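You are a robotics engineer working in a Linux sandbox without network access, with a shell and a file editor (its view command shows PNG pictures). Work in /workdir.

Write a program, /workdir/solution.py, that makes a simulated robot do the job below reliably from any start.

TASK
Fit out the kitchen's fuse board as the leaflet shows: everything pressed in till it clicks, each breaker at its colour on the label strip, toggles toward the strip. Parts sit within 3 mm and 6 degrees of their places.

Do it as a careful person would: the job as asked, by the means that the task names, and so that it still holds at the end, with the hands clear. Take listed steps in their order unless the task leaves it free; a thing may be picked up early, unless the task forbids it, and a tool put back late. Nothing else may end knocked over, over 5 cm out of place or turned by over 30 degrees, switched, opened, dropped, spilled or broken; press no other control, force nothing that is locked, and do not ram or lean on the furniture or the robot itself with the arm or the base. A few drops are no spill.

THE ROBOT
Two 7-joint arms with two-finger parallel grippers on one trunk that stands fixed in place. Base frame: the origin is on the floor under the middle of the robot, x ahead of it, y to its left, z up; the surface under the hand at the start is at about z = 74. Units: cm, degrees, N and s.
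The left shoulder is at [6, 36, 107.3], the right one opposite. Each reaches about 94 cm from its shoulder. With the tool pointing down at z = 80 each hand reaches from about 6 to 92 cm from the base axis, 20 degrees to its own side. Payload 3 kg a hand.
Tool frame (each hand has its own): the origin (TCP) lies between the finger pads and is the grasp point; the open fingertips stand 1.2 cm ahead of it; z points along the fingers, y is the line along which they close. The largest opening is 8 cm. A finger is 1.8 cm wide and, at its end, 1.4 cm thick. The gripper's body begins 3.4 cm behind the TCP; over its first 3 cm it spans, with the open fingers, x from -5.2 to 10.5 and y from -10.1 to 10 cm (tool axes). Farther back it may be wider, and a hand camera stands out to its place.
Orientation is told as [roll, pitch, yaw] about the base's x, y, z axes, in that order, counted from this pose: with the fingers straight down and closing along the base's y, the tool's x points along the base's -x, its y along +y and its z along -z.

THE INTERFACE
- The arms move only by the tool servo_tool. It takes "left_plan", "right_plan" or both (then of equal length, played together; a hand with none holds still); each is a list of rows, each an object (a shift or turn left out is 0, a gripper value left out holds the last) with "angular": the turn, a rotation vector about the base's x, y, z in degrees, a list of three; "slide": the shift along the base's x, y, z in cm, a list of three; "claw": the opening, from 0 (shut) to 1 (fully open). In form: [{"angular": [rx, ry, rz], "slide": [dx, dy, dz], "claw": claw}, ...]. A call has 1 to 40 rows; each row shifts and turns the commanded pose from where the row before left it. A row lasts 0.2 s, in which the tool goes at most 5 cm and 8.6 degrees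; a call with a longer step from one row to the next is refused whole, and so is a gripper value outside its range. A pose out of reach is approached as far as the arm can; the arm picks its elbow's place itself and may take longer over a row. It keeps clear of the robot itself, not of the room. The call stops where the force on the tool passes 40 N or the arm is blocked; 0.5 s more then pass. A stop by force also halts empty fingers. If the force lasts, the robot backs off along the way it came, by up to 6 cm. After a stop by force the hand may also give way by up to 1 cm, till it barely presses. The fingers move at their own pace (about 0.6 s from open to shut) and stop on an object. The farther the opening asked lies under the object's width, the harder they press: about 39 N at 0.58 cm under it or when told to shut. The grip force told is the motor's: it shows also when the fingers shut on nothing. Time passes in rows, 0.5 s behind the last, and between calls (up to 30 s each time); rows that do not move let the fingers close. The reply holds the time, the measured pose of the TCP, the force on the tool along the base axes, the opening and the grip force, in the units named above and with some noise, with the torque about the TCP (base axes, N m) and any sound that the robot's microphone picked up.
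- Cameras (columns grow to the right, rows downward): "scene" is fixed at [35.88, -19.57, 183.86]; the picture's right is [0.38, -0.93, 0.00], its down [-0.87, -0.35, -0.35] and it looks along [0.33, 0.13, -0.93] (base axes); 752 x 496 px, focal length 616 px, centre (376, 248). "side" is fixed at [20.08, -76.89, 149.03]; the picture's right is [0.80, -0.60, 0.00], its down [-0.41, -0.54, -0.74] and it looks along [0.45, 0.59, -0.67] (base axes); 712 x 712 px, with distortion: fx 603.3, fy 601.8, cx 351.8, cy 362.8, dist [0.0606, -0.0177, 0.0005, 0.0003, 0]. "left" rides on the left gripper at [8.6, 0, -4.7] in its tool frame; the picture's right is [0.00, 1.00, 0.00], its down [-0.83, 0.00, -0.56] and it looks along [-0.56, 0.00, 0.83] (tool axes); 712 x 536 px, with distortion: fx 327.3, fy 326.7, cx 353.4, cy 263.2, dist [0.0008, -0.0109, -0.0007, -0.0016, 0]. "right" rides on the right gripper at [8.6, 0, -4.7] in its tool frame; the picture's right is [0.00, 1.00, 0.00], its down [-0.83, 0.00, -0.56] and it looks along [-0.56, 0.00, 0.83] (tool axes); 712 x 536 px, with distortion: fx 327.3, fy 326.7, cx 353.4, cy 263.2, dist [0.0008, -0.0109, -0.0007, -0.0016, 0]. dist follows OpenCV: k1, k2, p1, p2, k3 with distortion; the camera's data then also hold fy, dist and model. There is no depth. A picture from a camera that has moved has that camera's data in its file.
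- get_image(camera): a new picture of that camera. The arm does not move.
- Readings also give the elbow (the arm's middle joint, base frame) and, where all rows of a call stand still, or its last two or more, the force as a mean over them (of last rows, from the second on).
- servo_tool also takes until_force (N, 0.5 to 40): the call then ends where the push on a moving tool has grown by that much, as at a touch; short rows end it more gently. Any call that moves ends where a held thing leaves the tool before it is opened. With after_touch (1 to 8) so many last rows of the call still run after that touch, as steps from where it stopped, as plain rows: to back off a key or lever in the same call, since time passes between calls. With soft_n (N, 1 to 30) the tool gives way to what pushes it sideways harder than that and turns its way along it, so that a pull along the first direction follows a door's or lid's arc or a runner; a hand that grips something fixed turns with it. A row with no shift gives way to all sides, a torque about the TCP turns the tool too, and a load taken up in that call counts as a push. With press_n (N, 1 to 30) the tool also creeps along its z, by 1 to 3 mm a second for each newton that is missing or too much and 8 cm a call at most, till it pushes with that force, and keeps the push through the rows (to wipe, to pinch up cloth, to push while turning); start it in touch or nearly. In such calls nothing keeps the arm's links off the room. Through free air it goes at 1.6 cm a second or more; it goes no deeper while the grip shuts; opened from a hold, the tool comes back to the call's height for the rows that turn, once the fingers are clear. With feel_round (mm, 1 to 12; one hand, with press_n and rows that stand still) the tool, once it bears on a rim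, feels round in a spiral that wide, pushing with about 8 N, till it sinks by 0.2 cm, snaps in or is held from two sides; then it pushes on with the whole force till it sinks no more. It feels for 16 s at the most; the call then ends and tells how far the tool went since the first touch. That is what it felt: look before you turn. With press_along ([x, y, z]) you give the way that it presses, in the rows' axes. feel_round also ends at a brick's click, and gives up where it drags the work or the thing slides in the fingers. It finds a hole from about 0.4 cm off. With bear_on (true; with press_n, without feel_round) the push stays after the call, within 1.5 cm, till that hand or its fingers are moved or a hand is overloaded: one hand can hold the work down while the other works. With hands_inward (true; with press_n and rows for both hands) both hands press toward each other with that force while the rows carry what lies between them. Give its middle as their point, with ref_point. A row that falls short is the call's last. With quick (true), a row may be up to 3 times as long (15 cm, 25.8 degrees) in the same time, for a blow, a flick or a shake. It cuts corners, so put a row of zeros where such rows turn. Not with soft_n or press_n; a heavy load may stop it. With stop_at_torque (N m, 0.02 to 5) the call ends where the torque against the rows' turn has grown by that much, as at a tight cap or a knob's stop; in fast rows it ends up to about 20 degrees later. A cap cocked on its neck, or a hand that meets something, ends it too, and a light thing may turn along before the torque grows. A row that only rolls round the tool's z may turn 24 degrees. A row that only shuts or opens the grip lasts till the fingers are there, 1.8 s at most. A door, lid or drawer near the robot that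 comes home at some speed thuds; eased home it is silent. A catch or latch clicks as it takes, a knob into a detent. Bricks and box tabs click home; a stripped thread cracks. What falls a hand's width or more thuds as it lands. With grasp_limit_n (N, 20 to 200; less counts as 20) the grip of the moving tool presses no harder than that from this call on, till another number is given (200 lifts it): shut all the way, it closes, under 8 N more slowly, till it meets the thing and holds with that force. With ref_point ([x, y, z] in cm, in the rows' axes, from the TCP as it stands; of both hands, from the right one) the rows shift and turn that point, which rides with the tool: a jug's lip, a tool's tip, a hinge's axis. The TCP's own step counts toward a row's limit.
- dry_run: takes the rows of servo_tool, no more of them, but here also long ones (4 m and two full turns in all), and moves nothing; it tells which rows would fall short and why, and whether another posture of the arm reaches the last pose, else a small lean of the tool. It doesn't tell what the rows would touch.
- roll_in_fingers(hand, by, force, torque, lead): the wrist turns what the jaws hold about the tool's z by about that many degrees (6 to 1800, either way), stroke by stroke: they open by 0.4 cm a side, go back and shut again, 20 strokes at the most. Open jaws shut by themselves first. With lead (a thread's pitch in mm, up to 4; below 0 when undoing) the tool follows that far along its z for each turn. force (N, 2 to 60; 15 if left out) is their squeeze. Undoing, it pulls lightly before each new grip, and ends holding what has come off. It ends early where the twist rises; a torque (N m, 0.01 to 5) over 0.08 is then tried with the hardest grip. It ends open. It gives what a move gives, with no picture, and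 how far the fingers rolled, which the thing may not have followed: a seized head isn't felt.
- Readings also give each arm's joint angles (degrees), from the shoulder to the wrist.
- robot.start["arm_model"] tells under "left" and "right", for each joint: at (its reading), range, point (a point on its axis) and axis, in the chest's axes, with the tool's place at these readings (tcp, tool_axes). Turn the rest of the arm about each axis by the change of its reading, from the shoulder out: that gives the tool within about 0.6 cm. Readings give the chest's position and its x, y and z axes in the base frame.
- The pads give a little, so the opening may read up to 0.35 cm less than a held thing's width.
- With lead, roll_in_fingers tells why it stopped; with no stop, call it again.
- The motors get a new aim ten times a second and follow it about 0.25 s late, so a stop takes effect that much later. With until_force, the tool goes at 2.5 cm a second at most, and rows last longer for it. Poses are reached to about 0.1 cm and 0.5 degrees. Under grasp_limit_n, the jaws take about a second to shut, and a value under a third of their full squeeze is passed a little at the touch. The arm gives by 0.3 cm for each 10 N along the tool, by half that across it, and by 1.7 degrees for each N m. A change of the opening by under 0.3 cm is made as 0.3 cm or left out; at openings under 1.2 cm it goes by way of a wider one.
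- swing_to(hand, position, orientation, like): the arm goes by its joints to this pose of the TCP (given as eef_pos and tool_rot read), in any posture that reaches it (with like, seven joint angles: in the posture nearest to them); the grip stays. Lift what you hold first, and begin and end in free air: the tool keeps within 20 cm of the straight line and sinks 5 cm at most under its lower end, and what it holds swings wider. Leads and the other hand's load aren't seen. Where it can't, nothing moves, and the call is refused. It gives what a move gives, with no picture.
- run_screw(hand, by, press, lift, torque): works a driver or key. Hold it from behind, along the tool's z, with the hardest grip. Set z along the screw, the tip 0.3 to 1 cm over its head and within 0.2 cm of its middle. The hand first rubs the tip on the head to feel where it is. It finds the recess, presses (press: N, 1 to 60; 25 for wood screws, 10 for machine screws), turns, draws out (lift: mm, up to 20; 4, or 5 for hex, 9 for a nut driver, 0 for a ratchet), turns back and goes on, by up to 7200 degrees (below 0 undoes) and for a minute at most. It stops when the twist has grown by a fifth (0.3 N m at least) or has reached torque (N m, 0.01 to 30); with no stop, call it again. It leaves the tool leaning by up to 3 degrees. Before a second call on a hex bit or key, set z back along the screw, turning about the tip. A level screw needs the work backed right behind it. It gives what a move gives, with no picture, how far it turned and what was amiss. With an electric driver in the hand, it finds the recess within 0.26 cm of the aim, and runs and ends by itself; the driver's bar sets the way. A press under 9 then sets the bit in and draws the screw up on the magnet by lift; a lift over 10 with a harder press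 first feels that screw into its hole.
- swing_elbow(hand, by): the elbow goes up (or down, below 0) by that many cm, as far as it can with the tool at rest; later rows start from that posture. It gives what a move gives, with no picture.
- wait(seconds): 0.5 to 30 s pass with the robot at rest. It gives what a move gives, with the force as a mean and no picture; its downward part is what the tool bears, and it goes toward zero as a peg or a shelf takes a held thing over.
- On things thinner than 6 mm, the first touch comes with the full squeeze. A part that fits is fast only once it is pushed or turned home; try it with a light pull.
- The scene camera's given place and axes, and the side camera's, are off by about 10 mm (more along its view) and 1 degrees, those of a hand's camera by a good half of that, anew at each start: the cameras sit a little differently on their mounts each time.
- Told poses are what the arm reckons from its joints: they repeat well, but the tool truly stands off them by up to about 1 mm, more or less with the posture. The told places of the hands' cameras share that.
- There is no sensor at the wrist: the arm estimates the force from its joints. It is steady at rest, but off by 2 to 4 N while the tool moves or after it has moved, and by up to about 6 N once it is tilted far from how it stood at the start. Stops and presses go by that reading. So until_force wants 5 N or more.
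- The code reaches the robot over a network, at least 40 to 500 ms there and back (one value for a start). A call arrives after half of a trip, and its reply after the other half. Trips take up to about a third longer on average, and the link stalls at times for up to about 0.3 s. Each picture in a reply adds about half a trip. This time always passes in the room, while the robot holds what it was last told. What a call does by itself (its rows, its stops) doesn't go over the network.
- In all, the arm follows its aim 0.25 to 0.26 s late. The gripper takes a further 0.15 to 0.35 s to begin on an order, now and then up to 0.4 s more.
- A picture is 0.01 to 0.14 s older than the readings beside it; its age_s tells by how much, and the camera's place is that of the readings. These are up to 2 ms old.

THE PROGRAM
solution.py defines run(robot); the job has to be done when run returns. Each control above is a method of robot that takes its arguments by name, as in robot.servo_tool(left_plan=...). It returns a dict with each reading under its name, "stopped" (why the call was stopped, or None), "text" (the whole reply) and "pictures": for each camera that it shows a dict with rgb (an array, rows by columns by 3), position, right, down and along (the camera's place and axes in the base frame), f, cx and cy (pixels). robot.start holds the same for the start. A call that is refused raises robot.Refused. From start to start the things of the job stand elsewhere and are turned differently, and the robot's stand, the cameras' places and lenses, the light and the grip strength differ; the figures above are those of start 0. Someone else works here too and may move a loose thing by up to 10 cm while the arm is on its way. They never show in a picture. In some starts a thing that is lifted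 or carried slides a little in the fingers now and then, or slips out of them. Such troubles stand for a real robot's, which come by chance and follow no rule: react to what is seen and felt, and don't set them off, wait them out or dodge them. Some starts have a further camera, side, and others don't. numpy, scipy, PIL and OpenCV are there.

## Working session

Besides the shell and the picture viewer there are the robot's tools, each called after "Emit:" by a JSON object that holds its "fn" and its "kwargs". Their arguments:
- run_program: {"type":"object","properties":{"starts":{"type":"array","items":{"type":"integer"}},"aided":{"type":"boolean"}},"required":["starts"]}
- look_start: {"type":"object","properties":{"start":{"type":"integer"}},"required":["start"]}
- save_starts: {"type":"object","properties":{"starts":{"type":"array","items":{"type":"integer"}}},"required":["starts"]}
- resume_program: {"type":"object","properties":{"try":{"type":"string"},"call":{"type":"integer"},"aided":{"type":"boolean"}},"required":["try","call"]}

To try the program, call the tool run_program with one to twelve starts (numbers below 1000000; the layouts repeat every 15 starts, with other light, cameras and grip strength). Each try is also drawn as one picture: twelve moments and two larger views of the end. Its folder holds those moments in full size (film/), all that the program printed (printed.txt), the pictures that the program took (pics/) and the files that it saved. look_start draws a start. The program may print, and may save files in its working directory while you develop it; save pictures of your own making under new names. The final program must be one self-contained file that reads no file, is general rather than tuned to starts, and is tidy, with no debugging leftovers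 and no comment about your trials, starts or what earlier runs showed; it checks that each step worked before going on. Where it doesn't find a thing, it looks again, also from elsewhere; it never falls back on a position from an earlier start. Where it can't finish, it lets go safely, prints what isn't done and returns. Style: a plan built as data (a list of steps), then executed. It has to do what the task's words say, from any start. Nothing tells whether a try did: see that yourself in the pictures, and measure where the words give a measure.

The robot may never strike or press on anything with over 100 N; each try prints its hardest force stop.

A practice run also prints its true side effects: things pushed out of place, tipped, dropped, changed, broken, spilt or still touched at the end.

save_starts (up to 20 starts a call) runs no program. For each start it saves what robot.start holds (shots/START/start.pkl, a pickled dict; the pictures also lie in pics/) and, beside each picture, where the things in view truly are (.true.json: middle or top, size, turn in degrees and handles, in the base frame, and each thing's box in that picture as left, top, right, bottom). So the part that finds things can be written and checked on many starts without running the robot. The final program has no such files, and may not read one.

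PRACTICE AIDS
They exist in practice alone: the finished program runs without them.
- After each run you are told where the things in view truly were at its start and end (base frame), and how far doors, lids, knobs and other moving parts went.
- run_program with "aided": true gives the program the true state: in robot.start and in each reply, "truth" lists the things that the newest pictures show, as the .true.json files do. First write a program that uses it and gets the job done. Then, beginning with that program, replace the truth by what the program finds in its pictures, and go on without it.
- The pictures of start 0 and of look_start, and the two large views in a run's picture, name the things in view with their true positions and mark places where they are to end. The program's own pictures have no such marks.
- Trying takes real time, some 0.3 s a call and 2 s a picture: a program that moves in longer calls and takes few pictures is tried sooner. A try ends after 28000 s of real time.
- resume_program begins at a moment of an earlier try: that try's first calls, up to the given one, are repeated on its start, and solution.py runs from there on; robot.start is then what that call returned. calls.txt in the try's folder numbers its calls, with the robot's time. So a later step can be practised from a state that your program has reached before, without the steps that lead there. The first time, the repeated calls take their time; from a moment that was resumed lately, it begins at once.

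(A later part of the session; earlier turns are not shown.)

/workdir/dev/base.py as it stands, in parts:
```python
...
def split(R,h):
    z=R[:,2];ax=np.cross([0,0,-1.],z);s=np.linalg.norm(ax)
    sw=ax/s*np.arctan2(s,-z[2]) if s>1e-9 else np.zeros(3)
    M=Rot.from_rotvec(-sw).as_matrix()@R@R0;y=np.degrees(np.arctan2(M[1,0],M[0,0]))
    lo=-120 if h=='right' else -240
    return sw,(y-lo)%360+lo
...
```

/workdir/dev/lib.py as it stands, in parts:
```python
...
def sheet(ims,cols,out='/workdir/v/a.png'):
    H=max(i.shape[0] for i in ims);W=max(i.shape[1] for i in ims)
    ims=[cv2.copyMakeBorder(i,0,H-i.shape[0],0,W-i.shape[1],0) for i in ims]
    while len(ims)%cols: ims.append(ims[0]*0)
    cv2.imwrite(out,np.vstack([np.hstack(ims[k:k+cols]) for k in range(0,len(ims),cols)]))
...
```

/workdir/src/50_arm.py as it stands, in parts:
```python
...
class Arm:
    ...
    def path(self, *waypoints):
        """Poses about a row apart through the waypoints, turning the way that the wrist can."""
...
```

Emit:
{"fn": "run_program", "kwargs": {"starts": [17,18,44,45,50,51,52,53,54,55,56,58], "aided": true}}

```text
start 17: the program ran to its end; ended at 2388 s after 1077 calls; force stops 3, the hardest at 43 N; side effects: none; picture: runs/016_start17/film.png
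truly, at the start (base frame, cm): cable grommet middle [80.3, 27.6, 74.8], turned -96.0 degrees; cable grommet middle [60.3, -57.8, 74.8], turned -119.0 degrees; cable grommet middle [84.0, -40.5, 74.8], turned -52.0 degrees; green earth bar middle [90.7, -39.8, 75.2], turned -114.0 degrees; blue neutral bar middle [81.6, 14.1, 75.2], turned -94.0 degrees; blue neutral bar middle [93.7, 22.2, 75.2], turned -54.0 degrees; red main switch middle [73.6, 4.6, 77.6], turned -87.0 degrees; black trip switch middle [60.8, 6.5, 77.6], turned -77.0 degrees; purple breaker middle [64.4, -49.3, 77.6], turned -91.0 degrees; blue breaker middle [60.3, 18.2, 77.6], turned -91.0 degrees; orange breaker middle [71.1, -45.3, 77.6], turned -95.0 degrees; green breaker middle [79.0, 21.4, 77.6], turned -92.0 degrees; white blank middle [63.8, 25.4, 77.3], turned -92.0 degrees; black trip switch middle [73.4, -38.2, 77.6], turned -86.0 degrees; purple breaker middle [62.6, 12.2, 77.6], turned -81.0 degrees; purple breaker middle [60.2, -52.8, 77.6], turned -90.0 degrees
truly, at the end (base frame, cm): cable grommet middle [83.2, -27.0, 75.7], turned -50.0 degrees; cable grommet middle [83.2, -7.0, 75.7], turned -167.0 degrees; cable grommet middle [83.2, -17.0, 75.7], turned -29.0 degrees; green earth bar middle [78.6, -7.0, 76.8], turned -89.0 degrees; blue neutral bar middle [78.6, -27.0, 76.8], turned -90.0 degrees; blue neutral bar middle [78.6, -17.0, 76.8], turned -90.0 degrees; red main switch middle [71.5, -4.4, 79.4], turned -90.0 degrees; black trip switch middle [71.5, -8.0, 79.4], turned -90.0 degrees; purple breaker middle [71.5, -10.7, 79.4], turned -90.0 degrees; blue breaker middle [71.5, -12.5, 79.4], turned -89.0 degrees; orange breaker middle [71.5, -14.3, 79.4],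 turned -90.0 degrees; green breaker middle [74.6, 27.3, 74.9], turned 105.0 degrees; white blank middle [63.8, 25.4, 77.3], turned -92.0 degrees; black trip switch middle [71.5, -20.6, 79.4], turned -90.0 degrees; purple breaker middle [71.5, -25.1, 79.4], turned -90.0 degrees; purple breaker middle [71.5, -23.3, 79.4], turned -90.0 degrees
left rib: the green bar did not click; looking again.
right rib: no grip on the blue bar was found; looking again.
right rib: the part left the fingers; looking again.
right rib: no grip on the blue bar was found; looking again.
label 1 of the strip: the arm did not get there; looking again.
label 8 of the strip: the part left the fingers; looking again.
label 8 of the strip: the black module is not where it was seen; looking again.
label 11 of the strip: the part left the fingers; looking again.
label 12 of the strip: no grip on the green module was found; looking again.
label 12 of the strip: no grip on the green module was found; looking again.
label 12 of the strip: no grip on the green module was found; looking again.
label 12 of the strip: no grip on the green module was found; looking again.
label 12 of the strip: no grip on the green module was found; looking again.
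label 12 of the strip: no grip on the green module was found; looking again.
Stopped: no grip on the green module was found. Not fitted: green module at label 12 of the strip; white module at label 13 of the strip
real 3050 s, 1077 calls

start 18: the program ran to its end; ended at 1449 s after 719 calls; force stops 0; side effects: none; picture: runs/016_start18/film.png
truly, at the start (base frame, cm): cable grommet middle [78.5, 26.9, 74.8], turned -72.0 degrees; cable grommet middle [71.6, -59.1, 74.8], turned -77.0 degrees; cable grommet middle [79.9, -57.1, 74.8], turned -101.0 degrees; green earth bar middle [85.1, -40.6, 75.2], turned -78.0 degrees; blue neutral bar middle [88.9, 12.3, 75.2], turned -97.0 degrees; blue neutral bar middle [87.3, 22.0, 75.2], turned -71.0 degrees; red main switch middle [78.7, 3.6, 77.6], turned -101.0 degrees; black trip switch middle [61.3, 5.8, 77.6], turned -75.0 degrees; purple breaker middle [62.5, -45.7, 77.6], turned -86.0 degrees; blue breaker middle [63.0, 20.9, 77.6], turned -83.0 degrees; orange breaker middle [74.6, -35.4, 77.6], turned -89.0 degrees; green breaker middle [78.4, 18.9, 77.6], turned -70.0 degrees; white blank middle [65.9, 27.6, 77.3], turned -120.0 degrees; black trip switch middle [75.1, -41.9, 77.6], turned -102.0 degrees; purple breaker middle [61.5, 15.9, 77.6], turned -88.0 degrees; purple breaker middle [59.9, -52.7, 77.6], turned -108.0 degrees
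truly, at the end (base frame, cm): cable grommet middle [83.2, -27.0, 75.7], turned -54.0 degrees; cable grommet middle [83.2, -7.0, 75.7], turned 53.0 degrees; cable grommet middle [83.2, -17.0, 75.7], turned -169.0 degrees; green earth bar middle [78.6, -7.0, 76.8], turned -90.0 degrees; blue neutral bar middle [78.6, -27.0, 76.8], turned -90.0 degrees; blue neutral bar middle [78.6, -17.0, 76.8], turned -90.0 degrees; red main switch middle [71.5, -4.4, 79.4], turned -90.0 degrees; black trip switch middle [71.5, -8.0, 79.4], turned -90.0 degrees; purple breaker middle [71.5, -23.3, 79.4], turned -90.0 degrees; blue breaker middle [71.5, -12.5, 79.4], turned -89.0 degrees; orange breaker middle [71.5, -14.3, 79.4], turned -90.0 degrees; green breaker middle [71.5, -28.7, 79.4], turned -90.0 degrees; white blank middle [71.5, -30.5, 79.1], turned -90.0 degrees; black trip switch middle [71.5, -20.6, 79.4], turned -90.0 degrees; purple breaker middle [71.5, -25.1, 79.4], turned -90.0 degrees; purple breaker middle [71.5, -10.7, 79.4], turned -90.0 degrees
label 4 of the strip: the part left the fingers; looking again.
label 4 of the strip: the hand met something on its way down to the blue module; looking again.
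label 12 of the strip: the part left the fingers; looking again.
All parts clicked home.
real 1965 s, 719 calls

start 44: the program ran to its end; ended at 714 s after 312 calls; force stops 0; side effects: none; picture: runs/016_start44/film.png
truly, at the start (base frame, cm): cable grommet middle [77.6, 29.3, 74.8], turned -119.0 degrees; cable grommet middle [72.6, -54.3, 74.8], turned -91.0 degrees; cable grommet middle [77.4, -60.2, 74.8], turned -69.0 degrees; green earth bar middle [93.6, -36.8, 75.2], turned -106.0 degrees; blue neutral bar middle [84.5, 5.3, 75.2], turned -74.0 degrees; blue neutral bar middle [80.8, 18.3, 75.2], turned -97.0 degrees; red main switch middle [72.4, 6.8, 77.6], turned -84.0 degrees; black trip switch middle [60.0, 2.2, 77.6], turned -82.0 degrees; purple breaker middle [59.2, -47.7, 77.6], turned -95.0 degrees; blue breaker middle [61.7, 8.2, 77.6], turned -107.0 degrees; orange breaker middle [75.8, -45.8, 77.6], turned -80.0 degrees; green breaker middle [73.6, 19.9, 77.6], turned -78.0 degrees; white blank middle [65.8, 26.2, 77.3], turned -102.0 degrees; black trip switch middle [76.6, -38.6, 77.6], turned -95.0 degrees; purple breaker middle [61.7, 15.4, 77.6], turned -81.0 degrees; purple breaker middle [64.6, -53.2, 77.6], turned -99.0 degrees
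truly, at the end (base frame, cm): cable grommet middle [83.2, -27.0, 75.7], turned -44.0 degrees; cable grommet middle [83.2, -17.0, 75.7], turned 152.0 degrees; cable grommet middle [83.2, -7.0, 75.7], turned -123.0 degrees; green earth bar middle [98.1, -37.0, 75.2], turned -133.0 degrees; blue neutral bar middle [84.5, 5.3, 75.2], turned -74.0 degrees; blue neutral bar middle [80.8, 18.3, 75.2], turned -97.0 degrees; red main switch middle [72.4, 6.8, 77.6], turned -84.0 degrees; black trip switch middle [60.0, 2.2, 77.6], turned -82.0 degrees; purple breaker middle [59.2, -47.7, 77.6], turned -95.0 degrees; blue breaker middle [61.7, 8.2, 77.6], turned -107.0 degrees; orange breaker middle [75.8, -45.8, 77.6], turned -80.0 degrees; green breaker middle [73.6, 19.9, 77.6], turned -78.0 degrees; white blank middle [65.8, 26.2, 77.3], turned -102.0 degrees; black trip switch middle [76.6, -38.6, 77.6], turned -95.0 degrees; purple breaker middle [61.7, 15.4, 77.6], turned -81.0 degrees; purple breaker middle [64.6, -53.2, 77.6], turned -99.0 degrees
left rib: the fingers did not close on the green bar as they should; looking again.
left rib: no grip on the green bar was found; looking again.
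left rib: no grip on the green bar was found; looking again.
left rib: no grip on the green bar was found; looking again.
left rib: no grip on the green bar was found; looking again.
left rib: no grip on the green bar was found; looking again.
Stopped: no grip on the green bar was found. Not fitted: green bar at left rib; blue bar at middle rib; blue bar at right rib; red module at label 1 of the strip; black module at label 2 of the strip; purple module at label 3 of the strip; blue module at label 4 of the strip; orange module at label 5 of the strip; green module at label 6 of the strip; white module at label 7 of the strip; black module at label 8 of the strip; purple module at label 9 of the strip; purple module at label 10 of the strip; orange module at label 11 of the strip; green module at label 12 of the strip; white module at label 13 of the strip
real 916 s, 312 calls

start 45: the program ran to its end; ended at 957 s after 422 calls; force stops 0; side effects: none; picture: runs/016_start45/film.png
truly, at the start (base frame, cm): cable grommet middle [75.0, 25.3, 74.8], turned -89.0 degrees; cable grommet middle [63.1, -57.7, 74.8], turned -113.0 degrees; cable grommet middle [86.3, -57.7, 74.8], turned -99.0 degrees; green earth bar middle [94.5, -38.2, 75.2], turned -99.0 degrees; blue neutral bar middle [88.1, 11.6, 75.2], turned -63.0 degrees; blue neutral bar middle [82.4, 25.5, 75.2], turned -110.0 degrees; red main switch middle [78.1, 4.5, 77.6], turned -78.0 degrees; black trip switch middle [64.2, 5.4, 77.6], turned -118.0 degrees; purple breaker middle [59.8, -45.3, 77.6], turned -81.0 degrees; blue breaker middle [62.7, 19.9, 77.6], turned -96.0 degrees; orange breaker middle [73.2, -48.0, 77.6], turned -65.0 degrees; green breaker middle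 [77.2, 19.3, 77.6], turned -92.0 degrees; white blank middle [63.9, 28.7, 77.3], turned -53.0 degrees; black trip switch middle [74.5, -39.4, 77.6], turned -75.0 degrees; purple breaker middle [63.1, 12.5, 77.6], turned -73.0 degrees; purple breaker middle [62.1, -52.4, 77.6], turned -78.0 degrees
truly, at the end (base frame, cm): cable grommet middle [83.2, -27.0, 75.7], turned -63.0 degrees; cable grommet middle [83.2, -7.0, 75.7], turned -171.0 degrees; cable grommet middle [83.2, -17.0, 75.7], turned -113.0 degrees; green earth bar middle [78.6, -7.0, 76.8], turned -90.0 degrees; blue neutral bar middle [78.6, -17.0, 76.8], turned -90.0 degrees; blue neutral bar middle [60.2, -10.2, 74.7], turned -136.0 degrees; red main switch middle [78.1, 4.5, 77.6], turned -78.0 degrees; black trip switch middle [64.2, 5.4, 77.6], turned -118.0 degrees; purple breaker middle [59.8, -45.3, 77.6], turned -81.0 degrees; blue breaker middle [62.7, 19.9, 77.6], turned -96.0 degrees; orange breaker middle [73.2, -48.0, 77.6], turned -65.0 degrees; green breaker middle [77.2, 19.3, 77.6], turned -92.0 degrees; white blank middle [63.9, 28.7, 77.3], turned -53.0 degrees; black trip switch middle [74.5, -39.4, 77.6], turned -75.0 degrees; purple breaker middle [63.1, 12.5, 77.6], turned -73.0 degrees; purple breaker middle [62.1, -52.4, 77.6], turned -78.0 degrees
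middle rib: the part left the fingers; looking again.
right rib: no grip on the blue bar was found; looking again.
right rib: no grip on the blue bar was found; looking again.
right rib: no grip on the blue bar was found; looking again.
right rib: no grip on the blue bar was found; looking again.
right rib: no grip on the blue bar was found; looking again.
right rib: no grip on the blue bar was found; looking again.
Stopped: no grip on the blue bar was found. Not fitted: blue bar at right rib; red module at label 1 of the strip; black module at label 2 of the strip; purple module at label 3 of the strip; blue module at label 4 of the strip; orange module at label 5 of the strip; green module at label 6 of the strip; white module at label 7 of the strip; black module at label 8 of the strip; purple module at label 9 of the strip; purple module at label 10 of the strip; orange module at label 11 of the strip; green module at label 12 of the strip; white module at label 13 of the strip
real 1266 s, 422 calls

start 50: the program ran to its end; ended at 1040 s after 385 calls; force stops 4, the hardest at 40 N; side effects: none; picture: runs/016_start50/film.png
truly, at the start (base frame, cm): cable grommet middle [74.5, 25.5, 74.8], turned -90.0 degrees; cable grommet middle [65.1, -58.3, 74.8], turned -86.0 degrees; cable grommet middle [93.1, -47.9, 74.8], turned -96.0 degrees; green earth bar middle [89.1, -33.1, 75.2], turned -77.0 degrees; blue neutral bar middle [91.0, 11.3, 75.2], turned -70.0 degrees; blue neutral bar middle [83.9, 21.3, 75.2], turned -69.0 degrees; red main switch middle [77.3, 4.8, 77.6], turned -83.0 degrees; black trip switch middle [63.1, 4.2, 77.6], turned -65.0 degrees; purple breaker middle [61.6, -47.6, 77.6], turned -80.0 degrees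; blue breaker middle [61.1, 17.0, 77.6], turned -86.0 degrees; orange breaker middle [74.0, -44.7, 77.6], turned -94.0 degrees; green breaker middle [72.1, 21.4, 77.6], turned -89.0 degrees; white blank middle [73.6, 31.2, 77.3], turned -117.0 degrees; black trip switch middle [73.2, -39.0, 77.6], turned -110.0 degrees; purple breaker middle [64.7, 12.0, 77.6], turned -107.0 degrees; purple breaker middle [62.8, -52.8, 77.6], turned -74.0 degrees
truly, at the end (base frame, cm): cable grommet middle [74.5, 25.5, 74.8], turned -90.0 degrees; cable grommet middle [65.5, -56.0, 74.8], turned -86.0 degrees; cable grommet middle [84.7, -54.4, 74.8], turned 133.0 degrees; green earth bar middle [89.1, -33.1, 75.2], turned -77.0 degrees; blue neutral bar middle [91.0, 11.3, 75.2], turned -70.0 degrees; blue neutral bar middle [83.9, 21.3, 75.2], turned -69.0 degrees; red main switch middle [77.3, 4.8, 77.6], turned -83.0 degrees; black trip switch middle [63.1, 4.2, 77.6], turned -65.0 degrees; purple breaker middle [61.6, -47.6, 77.6], turned -80.0 degrees; blue breaker middle [61.1, 17.0, 77.6], turned -86.0 degrees; orange breaker middle [74.0, -44.7, 77.6], turned -94.0 degrees; green breaker middle [72.1, 21.4, 77.6], turned -89.0 degrees; white blank middle [73.6, 31.2, 77.3], turned -117.0 degrees; black trip switch middle [73.2, -39.0, 77.6], turned -110.0 degrees; purple breaker middle [64.7, 12.0, 77.6], turned -107.0 degrees; purple breaker middle [62.8, -52.8, 77.6], turned -74.0 degrees
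left hole: the hand met something on its way; looking again.
left hole: the hand met something on its way; looking again.
left hole: the grommet is not held as it was taken; looking again.
left hole: the grommet is not held as it was taken; looking again.
left hole: the fingers did not close on the grommet as they should; looking again.
left hole: the grommet is not held as it was taken; looking again.
Stopped: the grommet did not click. Not fitted: grommet at left hole; grommet at middle hole; grommet at right hole; green bar at left rib; blue bar at middle rib; blue bar at right rib; red module at label 1 of the strip; black module at label 2 of the strip; purple module at label 3 of the strip; blue module at label 4 of the strip; orange module at label 5 of the strip; green module at label 6 of the strip; white module at label 7 of the strip; black module at label 8 of the strip; purple module at label 9 of the strip; purple module at label 10 of the strip; orange module at label 11 of the strip; green module at label 12 of the strip; white module at label 13 of the strip
real 1399 s, 385 calls

start 51: the program ran to its end; ended at 1159 s after 548 calls; force stops 2, the hardest at 43 N; side effects: none; picture: runs/016_start51/film.png
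truly, at the start (base frame, cm): cable grommet middle [86.2, 26.2, 74.8], turned -91.0 degrees; cable grommet middle [60.0, -62.7, 74.8], turned -118.0 degrees; cable grommet middle [92.5, -46.9, 74.8], turned -94.0 degrees; green earth bar middle [87.2, -42.2, 75.2], turned -99.0 degrees; blue neutral bar middle [78.0, 11.8, 75.2], turned -114.0 degrees; blue neutral bar middle [91.0, 17.8, 75.2], turned -100.0 degrees; red main switch middle [78.6, 2.6, 77.6], turned -98.0 degrees; black trip switch middle [60.2, 6.2, 77.6], turned -92.0 degrees; purple breaker middle [64.2, -46.4, 77.6], turned -94.0 degrees; blue breaker middle [59.3, 20.1, 77.6], turned -89.0 degrees; orange breaker middle [74.4, -47.1, 77.6], turned -106.0 degrees; green breaker middle [77.1, 18.9, 77.6], turned -82.0 degrees; white blank middle [64.8, 26.2, 77.3], turned -98.0 degrees; black trip switch middle [78.7, -40.3, 77.6], turned -70.0 degrees; purple breaker middle [59.1, 15.4, 77.6], turned -97.0 degrees; purple breaker middle [64.1, -55.3, 77.6], turned -90.0 degrees
truly, at the end (base frame, cm): cable grommet middle [83.2, -27.0, 75.7], turned -125.0 degrees; cable grommet middle [83.2, -7.0, 75.7], turned 108.0 degrees; cable grommet middle [83.2, -17.0, 75.7], turned -96.0 degrees; green earth bar middle [78.6, -7.0, 76.8], turned -90.0 degrees; blue neutral bar middle [78.6, -17.0, 76.8], turned -90.0 degrees; blue neutral bar middle [78.6, -27.0, 76.8], turned -90.0 degrees; red main switch middle [71.5, -4.4, 79.4], turned -90.0 degrees; black trip switch middle [71.5, -8.0, 79.4], turned -90.0 degrees; purple breaker middle [71.5, -10.7, 79.4], turned -90.0 degrees; blue breaker middle [71.5, -12.5, 79.4], turned -90.0 degrees; orange breaker middle [71.5, -14.3, 79.4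], turned -90.0 degrees; green breaker middle [71.5, -28.7, 79.4], turned -90.0 degrees; white blank middle [71.5, -30.5, 79.1], turned -90.0 degrees; black trip switch middle [71.5, -20.6, 79.4], turned -90.0 degrees; purple breaker middle [71.5, -23.3, 79.4], turned -90.0 degrees; purple breaker middle [71.5, -25.1, 79.4], turned -90.0 degrees
left rib: the green bar did not click; looking again.
All parts clicked home.
real 1550 s, 548 calls

start 52: the program ran to its end; ended at 1422 s after 581 calls; force stops 0; side effects: none; picture: runs/016_start52/film.png
truly, at the start (base frame, cm): cable grommet middle [82.2, 29.5, 74.8], turned -94.0 degrees; cable grommet middle [65.3, -63.9, 74.8], turned -126.0 degrees; cable grommet middle [89.3, -56.7, 74.8], turned -85.0 degrees; green earth bar middle [86.0, -47.2, 75.2], turned -69.0 degrees; blue neutral bar middle [87.0, 8.9, 75.2], turned -60.0 degrees; blue neutral bar middle [86.7, 24.2, 75.2], turned -95.0 degrees; red main switch middle [75.7, 6.5, 77.6], turned -70.0 degrees; black trip switch middle [59.8, 6.2, 77.6], turned -102.0 degrees; purple breaker middle [59.1, -48.1, 77.6], turned -96.0 degrees; blue breaker middle [64.6, 19.5, 77.6], turned -66.0 degrees; orange breaker middle [71.3, -46.7, 77.6], turned -81.0 degrees; green breaker middle [79.1, 20.7, 77.6], turned -94.0 degrees; white blank middle [62.6, 26.9, 77.3], turned -83.0 degrees; black trip switch middle [76.8, -41.4, 77.6], turned -88.0 degrees; purple breaker middle [59.2, 11.6, 77.6], turned -94.0 degrees; purple breaker middle [64.2, -53.8, 77.6], turned -93.0 degrees
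truly, at the end (base frame, cm): cable grommet middle [83.2, -27.0, 75.7], turned -155.0 degrees; cable grommet middle [83.2, -7.0, 75.7], turned 130.0 degrees; cable grommet middle [83.2, -17.0, 75.7], turned -58.0 degrees; green earth bar middle [78.6, -7.0, 76.8], turned -90.0 degrees; blue neutral bar middle [86.8, 11.8, 74.7], turned 1.0 degrees; blue neutral bar middle [78.6, -17.0, 76.8], turned -90.0 degrees; red main switch middle [75.7, 6.5, 77.6], turned -70.0 degrees; black trip switch middle [59.8, 6.2, 77.6], turned -102.0 degrees; purple breaker middle [59.1, -48.1, 77.6], turned -96.0 degrees; blue breaker middle [64.6, 19.5, 77.6], turned -66.0 degrees; orange breaker middle [71.3, -46.7, 77.6], turned -81.0 degrees; green breaker middle [79.1, 20.7, 77.6], turned -94.0 degrees; white blank middle [62.6, 26.9, 77.3], turned -83.0 degrees; black trip switch middle [76.8, -41.4, 77.6], turned -88.0 degrees; purple breaker middle [59.2, 11.6, 77.6], turned -94.0 degrees; purple breaker middle [64.2, -53.8, 77.6], turned -93.0 degrees
left hole: the hand met something on its way; looking again.
left hole: the grommet did not click; looking again.
right hole: the grommet is not held as it was taken; looking again.
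right rib: the blue bar did not meet the table; looking again.
right rib: no grip on the blue bar was found; looking again.
right rib: no grip on the blue bar was found; looking again.
right rib: no grip on the blue bar was found; looking again.
right rib: no grip on the blue bar was found; looking again.
right rib: no grip on the blue bar was found; looking again.
Stopped: no grip on the blue bar was found. Not fitted: blue bar at right rib; red module at label 1 of the strip; black module at label 2 of the strip; purple module at label 3 of the strip; blue module at label 4 of the strip; orange module at label 5 of the strip; green module at label 6 of the strip; white module at label 7 of the strip; black module at label 8 of the strip; purple module at label 9 of the strip; purple module at label 10 of the strip; orange module at label 11 of the strip; green module at label 12 of the strip; white module at label 13 of the strip
real 1815 s, 581 calls

start 53: the program ran to its end; ended at 1674 s after 802 calls; force stops 9, the hardest at 44 N; side effects: none; picture: runs/016_start53/film.png
truly, at the start (base frame, cm): cable grommet middle [72.7, 29.7, 74.8], turned -82.0 degrees; cable grommet middle [60.3, -59.3, 74.8], turned -51.0 degrees; cable grommet middle [93.6, -43.2, 74.8], turned -85.0 degrees; green earth bar middle [86.3, -46.9, 75.2], turned -73.0 degrees; blue neutral bar middle [82.0, 6.7, 75.2], turned -77.0 degrees; blue neutral bar middle [83.4, 23.6, 75.2], turned -115.0 degrees; red main switch middle [74.8, 3.1, 77.6], turned -86.0 degrees; black trip switch middle [60.2, 1.7, 77.6], turned -101.0 degrees; purple breaker middle [62.6, -49.7, 77.6], turned -89.0 degrees; blue breaker middle [63.8, 19.8, 77.6], turned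 -94.0 degrees; orange breaker middle [76.5, -48.5, 77.6], turned -72.0 degrees; green breaker middle [69.8, 8.3, 77.6], turned -98.0 degrees; white blank middle [65.4, 26.6, 77.3], turned -70.0 degrees; black trip switch middle [73.6, -41.4, 77.6], turned -101.0 degrees; purple breaker middle [61.7, 15.7, 77.6], turned -98.0 degrees; purple breaker middle [72.0, -60.0, 77.6], turned -62.0 degrees
truly, at the end (base frame, cm): cable grommet middle [83.2, -27.0, 75.7], turned 81.0 degrees; cable grommet middle [83.2, -7.0, 75.7], turned -80.0 degrees; cable grommet middle [83.2, -17.0, 75.7], turned -73.0 degrees; green earth bar middle [78.6, -7.0, 76.8], turned -90.0 degrees; blue neutral bar middle [78.6, -27.0, 76.8], turned -90.0 degrees; blue neutral bar middle [78.6, -17.0, 76.8], turned -90.0 degrees; red main switch middle [71.5, -4.4, 79.4], turned -90.0 degrees; black trip switch middle [71.5, -20.6, 79.4], turned -89.0 degrees; purple breaker middle [71.5, -10.7, 79.4], turned -90.0 degrees; blue breaker middle [71.5, -12.5, 79.4], turned -90.0 degrees; orange breaker middle [71.5, -14.3, 79.4], turned -90.0 degrees; green breaker middle [71.5, -28.6, 79.4], turned -90.0 degrees; white blank middle [71.5, -30.5, 79.1], turned -89.0 degrees; black trip switch middle [71.5, -8.0, 79.4], turned -90.0 degrees; purple breaker middle [71.5, -23.3, 79.4], turned -90.0 degrees; purple breaker middle [71.5, -25.1, 79.4], turned -90.0 degrees
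left rib: the green bar is not where it was seen; looking again.
left rib: the green bar did not click; looking again.
middle rib: the fingers did not close on the blue bar as they should; looking again.
middle rib: the blue bar is not where it was seen; looking again.
label 8 of the strip: the black module is not held as it was taken; looking again.
All parts clicked home.
real 2302 s, 802 calls

start 54: the program ran to its end; ended at 89 s after 35 calls; force stops 0; side effects: none; picture: runs/016_start54/film.png
truly, at the start (base frame, cm): cable grommet middle [70.4, 12.0, 74.8], turned -87.0 degrees; cable grommet middle [68.3, -59.8, 74.8], turned -73.0 degrees; cable grommet middle [81.5, -55.5, 74.8], turned -62.0 degrees; green earth bar middle [93.1, -43.8, 75.2], turned -93.0 degrees; blue neutral bar middle [85.9, 5.6, 75.2], turned -64.0 degrees; blue neutral bar middle [92.5, 20.5, 75.2], turned -74.0 degrees; red main switch middle [72.6, 4.4, 77.6], turned -112.0 degrees; black trip switch middle [61.7, 2.1, 77.6], turned -90.0 degrees; purple breaker middle [61.0, -46.0, 77.6], turned -91.0 degrees; blue breaker middle [62.9, 19.3, 77.6], turned -117.0 degrees; orange breaker middle [61.4, -35.3, 77.6], turned -117.0 degrees; green breaker middle [73.2, 17.8, 77.6], turned -74.0 degrees; white blank middle [62.8, 29.0, 77.3], turned -63.0 degrees; black trip switch middle [78.0, -42.0, 77.6], turned -101.0 degrees; purple breaker middle [59.0, 11.9, 77.6], turned -85.0 degrees; purple breaker middle [62.3, -54.1, 77.6], turned -71.0 degrees
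truly, at the end (base frame, cm): cable grommet middle [70.4, 12.0, 74.8], turned -87.0 degrees; cable grommet middle [68.3, -59.8, 74.8], turned -73.0 degrees; cable grommet middle [81.5, -55.5, 74.8], turned -62.0 degrees; green earth bar middle [93.1, -43.8, 75.2], turned -93.0 degrees; blue neutral bar middle [85.9, 5.6, 75.2], turned -64.0 degrees; blue neutral bar middle [92.5, 20.5, 75.2], turned -74.0 degrees; red main switch middle [72.6, 4.4, 77.6], turned -112.0 degrees; black trip switch middle [61.7, 2.1, 77.6], turned -90.0 degrees; purple breaker middle [61.0, -46.0, 77.6], turned -91.0 degrees; blue breaker middle [62.9, 19.3, 77.6], turned -117.0 degrees; orange breaker middle [61.4, -35.3, 77.6], turned -117.0 degrees; green breaker middle [73.2, 17.8, 77.6], turned -74.0 degrees; white blank middle [62.8, 29.0, 77.3], turned -63.0 degrees; black trip switch middle [78.0, -42.0, 77.6], turned -101.0 degrees; purple breaker middle [59.0, 11.9, 77.6], turned -85.0 degrees; purple breaker middle [62.3, -54.1, 77.6], turned -71.0 degrees
Stopped: the label strip could not be read. Not fitted: everything
real 116 s, 35 calls

start 55: the program ran to its end; ended at 1295 s after 481 calls; force stops 0; side effects: none; picture: runs/016_start55/film.png
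truly, at the start (base frame, cm): cable grommet middle [75.5, 29.5, 74.8], turned -52.0 degrees; cable grommet middle [67.5, -65.6, 74.8], turned -78.0 degrees; cable grommet middle [74.4, -46.9, 74.8], turned -97.0 degrees; green earth bar middle [84.3, -37.7, 75.2], turned -117.0 degrees; blue neutral bar middle [72.2, 9.9, 75.2], turned -94.0 degrees; blue neutral bar middle [85.8, 23.3, 75.2], turned -112.0 degrees; red main switch middle [76.0, 2.2, 77.6], turned -91.0 degrees; black trip switch middle [59.1, 5.9, 77.6], turned -89.0 degrees; purple breaker middle [63.0, -48.9, 77.6], turned -110.0 degrees; blue breaker middle [64.4, 18.1, 77.6], turned -83.0 degrees; orange breaker middle [82.4, -50.1, 77.6], turned -90.0 degrees; green breaker middle [74.6, 17.1, 77.6], turned -98.0 degrees; white blank middle [63.2, 24.4, 77.3], turned -98.0 degrees; black trip switch middle [73.4, -40.6, 77.6], turned -80.0 degrees; purple breaker middle [61.3, 12.4, 77.6], turned -108.0 degrees; purple breaker middle [62.9, -54.5, 77.6], turned -89.0 degrees
truly, at the end (base frame, cm): cable grommet middle [58.6, -8.9, 74.8], turned -47.0 degrees; cable grommet middle [67.5, -63.8, 74.8], turned -62.0 degrees; cable grommet middle [74.4, -46.9, 74.8], turned -97.0 degrees; green earth bar middle [84.3, -37.7, 75.2], turned -117.0 degrees; blue neutral bar middle [72.2, 9.9, 75.2], turned -94.0 degrees; blue neutral bar middle [85.8, 23.3, 75.2], turned -112.0 degrees; red main switch middle [75.6, 2.4, 77.6], turned -91.0 degrees; black trip switch middle [59.1, 5.9, 77.6], turned -89.0 degrees; purple breaker middle [63.0, -48.9, 77.6], turned -110.0 degrees; blue breaker middle [64.4, 18.1, 77.6], turned -83.0 degrees; orange breaker middle [82.4, -50.1, 77.6], turned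 -90.0 degrees; green breaker middle [74.6, 17.1, 77.6], turned -98.0 degrees; white blank middle [63.2, 24.4, 77.3], turned -98.0 degrees; black trip switch middle [73.4, -40.6, 77.6], turned -80.0 degrees; purple breaker middle [61.3, 12.4, 77.6], turned -108.0 degrees; purple breaker middle [62.9, -54.5, 77.6], turned -89.0 degrees
left hole: the grommet is not where it was seen; looking again.
left hole: the grommet is not where it was seen; looking again.
left hole: the fingers did not close on the grommet as they should; looking again.
left hole: the grommet is not where it was seen; looking again.
left hole: the grommet is not where it was seen; looking again.
left hole: the grommet did not click; looking again.
Stopped: the grommet is not where it was seen. Not fitted: grommet at left hole; grommet at middle hole; grommet at right hole; green bar at left rib; blue bar at middle rib; blue bar at right rib; red module at label 1 of the strip; black module at label 2 of the strip; purple module at label 3 of the strip; blue module at label 4 of the strip; orange module at label 5 of the strip; green module at label 6 of the strip; white module at label 7 of the strip; black module at label 8 of the strip; purple module at label 9 of the strip; purple module at label 10 of the strip; white module at label 11 of the strip; white module at label 12 of the strip; white module at label 13 of the strip
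real 1792 s, 481 calls

start 56: the program ran to its end; ended at 1549 s after 640 calls; force stops 0; side effects: none; picture: runs/016_start56/film.png
truly, at the start (base frame, cm): cable grommet middle [76.8, 25.8, 74.8], turned -105.0 degrees; cable grommet middle [67.7, -64.0, 74.8], turned -82.0 degrees; cable grommet middle [87.4, -45.6, 74.8], turned -77.0 degrees; green earth bar middle [83.2, -42.8, 75.2], turned -88.0 degrees; blue neutral bar middle [85.9, 6.2, 75.2], turned -96.0 degrees; blue neutral bar middle [83.9, 22.2, 75.2], turned -109.0 degrees; red main switch middle [78.8, 5.9, 77.6], turned -75.0 degrees; black trip switch middle [62.0, 3.9, 77.6], turned -92.0 degrees; purple breaker middle [62.4, -47.8, 77.6], turned -71.0 degrees; blue breaker middle [59.1, 20.7, 77.6], turned -83.0 degrees; orange breaker middle [74.8, -47.4, 77.6], turned -88.0 degrees; green breaker middle [74.4, 20.6, 77.6], turned -84.0 degrees; white blank middle [65.2, 29.9, 77.3], turned -95.0 degrees; black trip switch middle [75.7, -39.6, 77.6], turned -92.0 degrees; purple breaker middle [60.1, 15.4, 77.6], turned -80.0 degrees; purple breaker middle [63.4, -53.4, 77.6], turned -101.0 degrees
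truly, at the end (base frame, cm): cable grommet middle [83.2, -27.0, 75.7], turned -69.0 degrees; cable grommet middle [83.2, -7.0, 75.7], turned -119.0 degrees; cable grommet middle [83.2, -17.0, 75.7], turned -60.0 degrees; green earth bar middle [78.6, -7.0, 76.8], turned -90.0 degrees; blue neutral bar middle [89.8, 11.5, 74.7], turned -70.0 degrees; blue neutral bar middle [78.6, -17.0, 76.8], turned -90.0 degrees; red main switch middle [82.0, 30.0, 77.6], turned 0.0 degrees; black trip switch middle [62.0, 3.9, 77.6], turned -92.0 degrees; purple breaker middle [62.4, -47.8, 77.6], turned -71.0 degrees; blue breaker middle [59.1, 20.7, 77.6], turned -83.0 degrees; orange breaker middle [74.8, -47.4, 77.6], turned -88.0 degrees; green breaker middle [74.4, 20.6, 77.6], turned -84.0 degrees; white blank middle [65.2, 29.9, 77.3], turned -95.0 degrees; black trip switch middle [75.7, -39.6, 77.6], turned -92.0 degrees; purple breaker middle [60.1, 15.4, 77.6], turned -80.0 degrees; purple breaker middle [63.4, -53.4, 77.6], turned -101.0 degrees
middle rib: the arm did not get there; looking again.
middle rib: no grip on the blue bar was found; looking again.
middle rib: no grip on the blue bar was found; looking again.
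middle rib: no grip on the blue bar was found; looking again.
middle rib: the blue bar is not where it was seen; looking again.
right rib: the part left the fingers; looking again.
right rib: no grip on the blue bar was found; looking again.
right rib: no grip on the blue bar was found; looking again.
right rib: the blue bar is not where it was seen; looking again.
right rib: no grip on the blue bar was found; looking again.
right rib: no grip on the blue bar was found; looking again.
Stopped: no grip on the blue bar was found. Not fitted: blue bar at right rib; red module at label 1 of the strip; black module at label 2 of the strip; purple module at label 3 of the strip; blue module at label 4 of the strip; orange module at label 5 of the strip; green module at label 6 of the strip; white module at label 7 of the strip; black module at label 8 of the strip; purple module at label 9 of the strip; purple module at label 10 of the strip; orange module at label 11 of the strip; green module at label 12 of the strip; white module at label 13 of the strip
real 2047 s, 640 calls

start 58: the program ran to its end; ended at 78 s after 35 calls; force stops 0; side effects: none; picture: runs/016_start58/film.png
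truly, at the start (base frame, cm): cable grommet middle [84.6, 32.8, 74.8], turned -77.0 degrees; cable grommet middle [70.6, -55.8, 74.8], turned -119.0 degrees; cable grommet middle [90.9, -46.7, 74.8], turned -101.0 degrees; green earth bar middle [85.7, -31.9, 75.2], turned -109.0 degrees; blue neutral bar middle [90.3, 16.3, 75.2], turned -104.0 degrees; blue neutral bar middle [90.5, 30.0, 75.2], turned -95.0 degrees; red main switch middle [74.3, 15.3, 77.6], turned -74.0 degrees; black trip switch middle [64.2, 17.3, 77.6], turned -91.0 degrees; purple breaker middle [60.4, -39.0, 77.6], turned -95.0 degrees; blue breaker middle [64.4, 27.7, 77.6], turned -81.0 degrees; orange breaker middle [76.9, -36.4, 77.6], turned -88.0 degrees; green breaker middle [77.4, 27.7, 77.6], turned -83.0 degrees; white blank middle [60.7, 34.7, 77.3], turned -72.0 degrees; black trip switch middle [76.0, -29.5, 77.6], turned -89.0 degrees; purple breaker middle [62.2, 22.9, 77.6], turned -92.0 degrees; purple breaker middle [70.7, -48.0, 77.6], turned -80.0 degrees
truly, at the end (base frame, cm): cable grommet middle [84.6, 32.8, 74.8], turned -77.0 degrees; cable grommet middle [70.6, -55.8, 74.8], turned -119.0 degrees; cable grommet middle [90.9, -46.7, 74.8], turned -101.0 degrees; green earth bar middle [85.7, -31.9, 75.2], turned -109.0 degrees; blue neutral bar middle [90.3, 16.3, 75.2], turned -104.0 degrees; blue neutral bar middle [90.5, 30.0, 75.2], turned -95.0 degrees; red main switch middle [74.3, 15.3, 77.6], turned -74.0 degrees; black trip switch middle [64.2, 17.3, 77.6], turned -91.0 degrees; purple breaker middle [60.4, -39.0, 77.6], turned -95.0 degrees; blue breaker middle [64.4, 27.7, 77.6], turned -81.0 degrees; orange breaker middle [76.9, -36.4, 77.6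], turned -88.0 degrees; green breaker middle [77.4, 27.7, 77.6], turned -83.0 degrees; white blank middle [60.7, 34.7, 77.3], turned -72.0 degrees; black trip switch middle [76.0, -29.5, 77.6], turned -89.0 degrees; purple breaker middle [62.2, 22.9, 77.6], turned -92.0 degrees; purple breaker middle [70.7, -48.0, 77.6], turned -80.0 degrees
Stopped: the label strip could not be read. Not fitted: everything
real 114 s, 35 calls
```

```bash
cd /workdir; for s in 50 52 54 55 58 51 53; do echo == $s; head -1 runs/016_start$s/log.txt | cut -c1-220; done; cd dev; python3 - <<'E'
from lib import *
ims=[]
for s in (50,54,55,58,52,51):
    fs=sorted((f for f in glob.glob('/workdir/runs/016_start%d/pics/*.png'%s) if '/000_' not in f),key=lambda f:int(os.path.basename(f).split('_')[0]))
    im=cv2.imread(fs[5])[::-1,::-1].copy();cv2.putText(im,str(s),(5,25),0,.9,(0,255,255),2);ims.append(cv2.resize(im,None,fx=.85,fy=.85,interpolation=cv2.INTER_AREA))
sheet(ims,3)
E
```

```text
== 50
    c1 r n14  [39.99, -63.0, 103.37] [0.0, 0.0, 0.0] F [-0.8, 0.4, 2.2] op 7.99 0.0 t 3.6 
== 52
    c1 r n16  [39.97, -62.94, 103.26] [-0.2, 0.0, 0.1] F [-0.3, 0.5, -1.4] op 7.99 0.0 t 3.9 
== 54
    c1 r n13  [39.96, -63.02, 103.31] [0.0, 0.0, 0.0] F [0.2, -0.8, -0.9] op 8.0 0.0 t 3.3 
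== 55
    c1 r n16  [40.03, -62.96, 103.26] [0.0, 0.0, 0.1] F [0.9, 0.9, -1.7] op 8.01 0.1 t 3.8 
== 58
    c1 r n17  [40.01, -63.06, 103.31] [0.0, 0.0, 0.1] F [-1.3, -0.9, 0.0] op 7.99 0.1 t 4.0 
== 51
    c1 r n13  [39.96, -63.01, 103.33] [0.0, -0.1, 0.0] F [-0.7, -1.0, 0.3] op 8.0 0.1 t 3.3 
== 53
    c1 r n14  [39.88, -63.04, 103.31] [0.1, 0.0, 0.0] F [-1.4, -0.3, -1.0] op 7.99 0.0 t 3.4 
```

View /workdir/v/a.png

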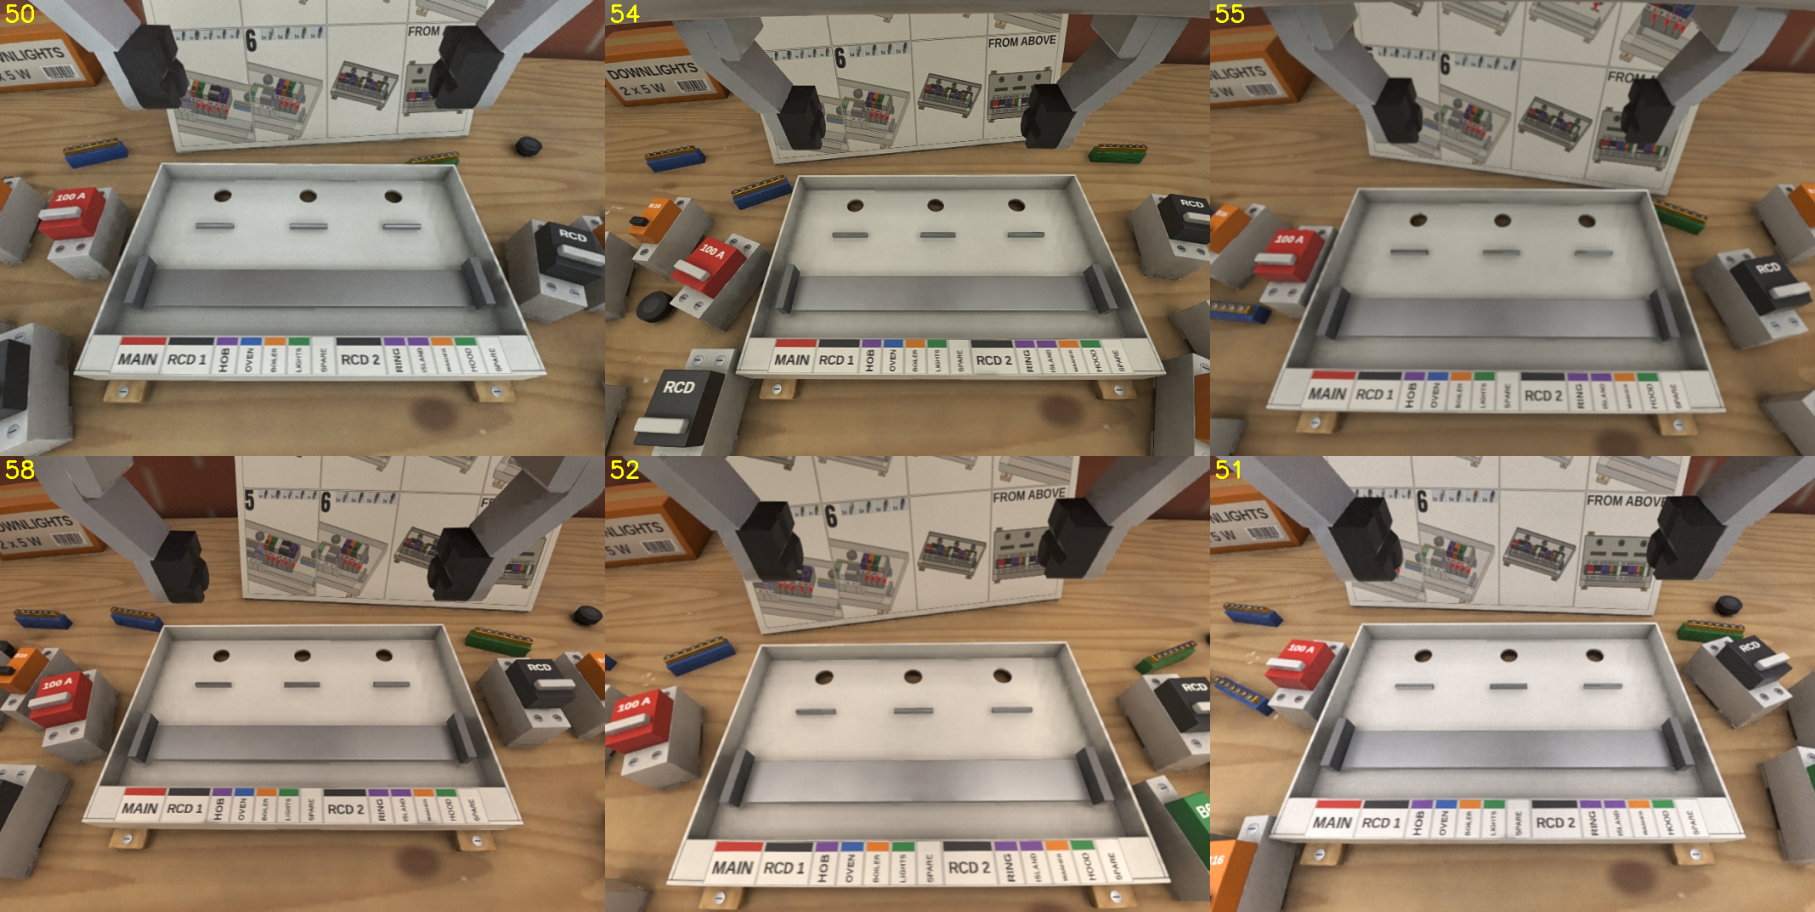

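```bash
cd /workdir; wc -l src/*; ls runs | tail -20; for s in 50 51 52 53 54 55 58 18; do echo == $s; grep -m2 '^board' runs/016_start$s/log.txt | cut -c1-400; done
```

```text
  131 src/10_geometry.py
  142 src/20_shapes.py
  169 src/30_view.py
  266 src/40_find.py
  153 src/50_arm.py
  201 src/60_grasp.py
  175 src/70_bench.py
  185 src/80_job.py
   75 src/90_debug.py
 1497 total
011_start41
011_start42
012_start31
013_start31
014_start31
015_start31
015_start34
015_start36
016_start17
016_start18
016_start44
016_start45
016_start50
016_start51
016_start52
016_start53
016_start54
016_start55
016_start56
016_start58
== 50
board [ 75.01 -17.06  74.  ]/[ 0.   0.  -0.3] {'left': array([ 0.63,  0.49,  0.97, -0.19,  0.04,  0.38]), 'right': array([-0.54,  0.16,  1.07,  0.69,  0.8 ,  1.19])} t98
== 51
board [ 74.99 -17.    74.  ]/[0. 0. 0.] {'left': array([-0.2 , -0.39,  0.39,  0.15,  0.1 , -0.3 ]), 'right': array([ 0.28, -0.03,  1.01, -0.12,  0.01,  0.27])} t105
== 52
board [ 74.99 -17.1   74.  ]/[0.  0.  0.2] {'left': array([-0.5 , -0.06, -0.41,  0.51,  0.61, -0.38]), 'right': array([0.12, 0.07, 0.58, 0.17, 0.41, 0.36])} t95
== 53
board [ 74.89 -17.12  74.  ]/[0. 0. 0.] {'left': array([-0.5 ,  0.34, -0.41,  0.25, -0.09,  0.05]), 'right': array([ 0.26,  0.65,  0.11,  0.14, -0.44,  0.31])} t90
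== 54
board [ 75.02 -17.31  74.  ]/[ 0.   0.  -0.3] {'left': array([ 0.11,  0.36,  0.75,  0.25, -0.41,  0.44]), 'right': array([-0.12,  0.38, -1.35,  0.38,  0.69, -0.02])} t103
== 55
board [ 74.97 -17.15  74.  ]/[0. 0. 0.] {'left': array([ 0.1 ,  0.47, -0.57, -0.1 , -0.21,  0.23]), 'right': array([ 0.34,  0.19, -0.3 ,  0.29, -0.56, -0.27])} t90
== 58
board [74.77 -7.29 74.  ]/[0.  0.  0.5] {'left': array([ 0.55,  0.6 ,  0.75,  0.2 , -0.01,  0.32]), 'right': array([-0.02,  0.64, -0.03, -0.07,  1.12, -0.51])} t96
== 18
board [ 75.   -17.05  74.  ]/[ 0.   0.  -0.2] {'left': array([-0.11, -0.06, -0.34, -0.05,  0.34,  0.07]), 'right': array([-0.05,  0.13, -0.22, -0.12,  0.14, -0.21])} t84
```

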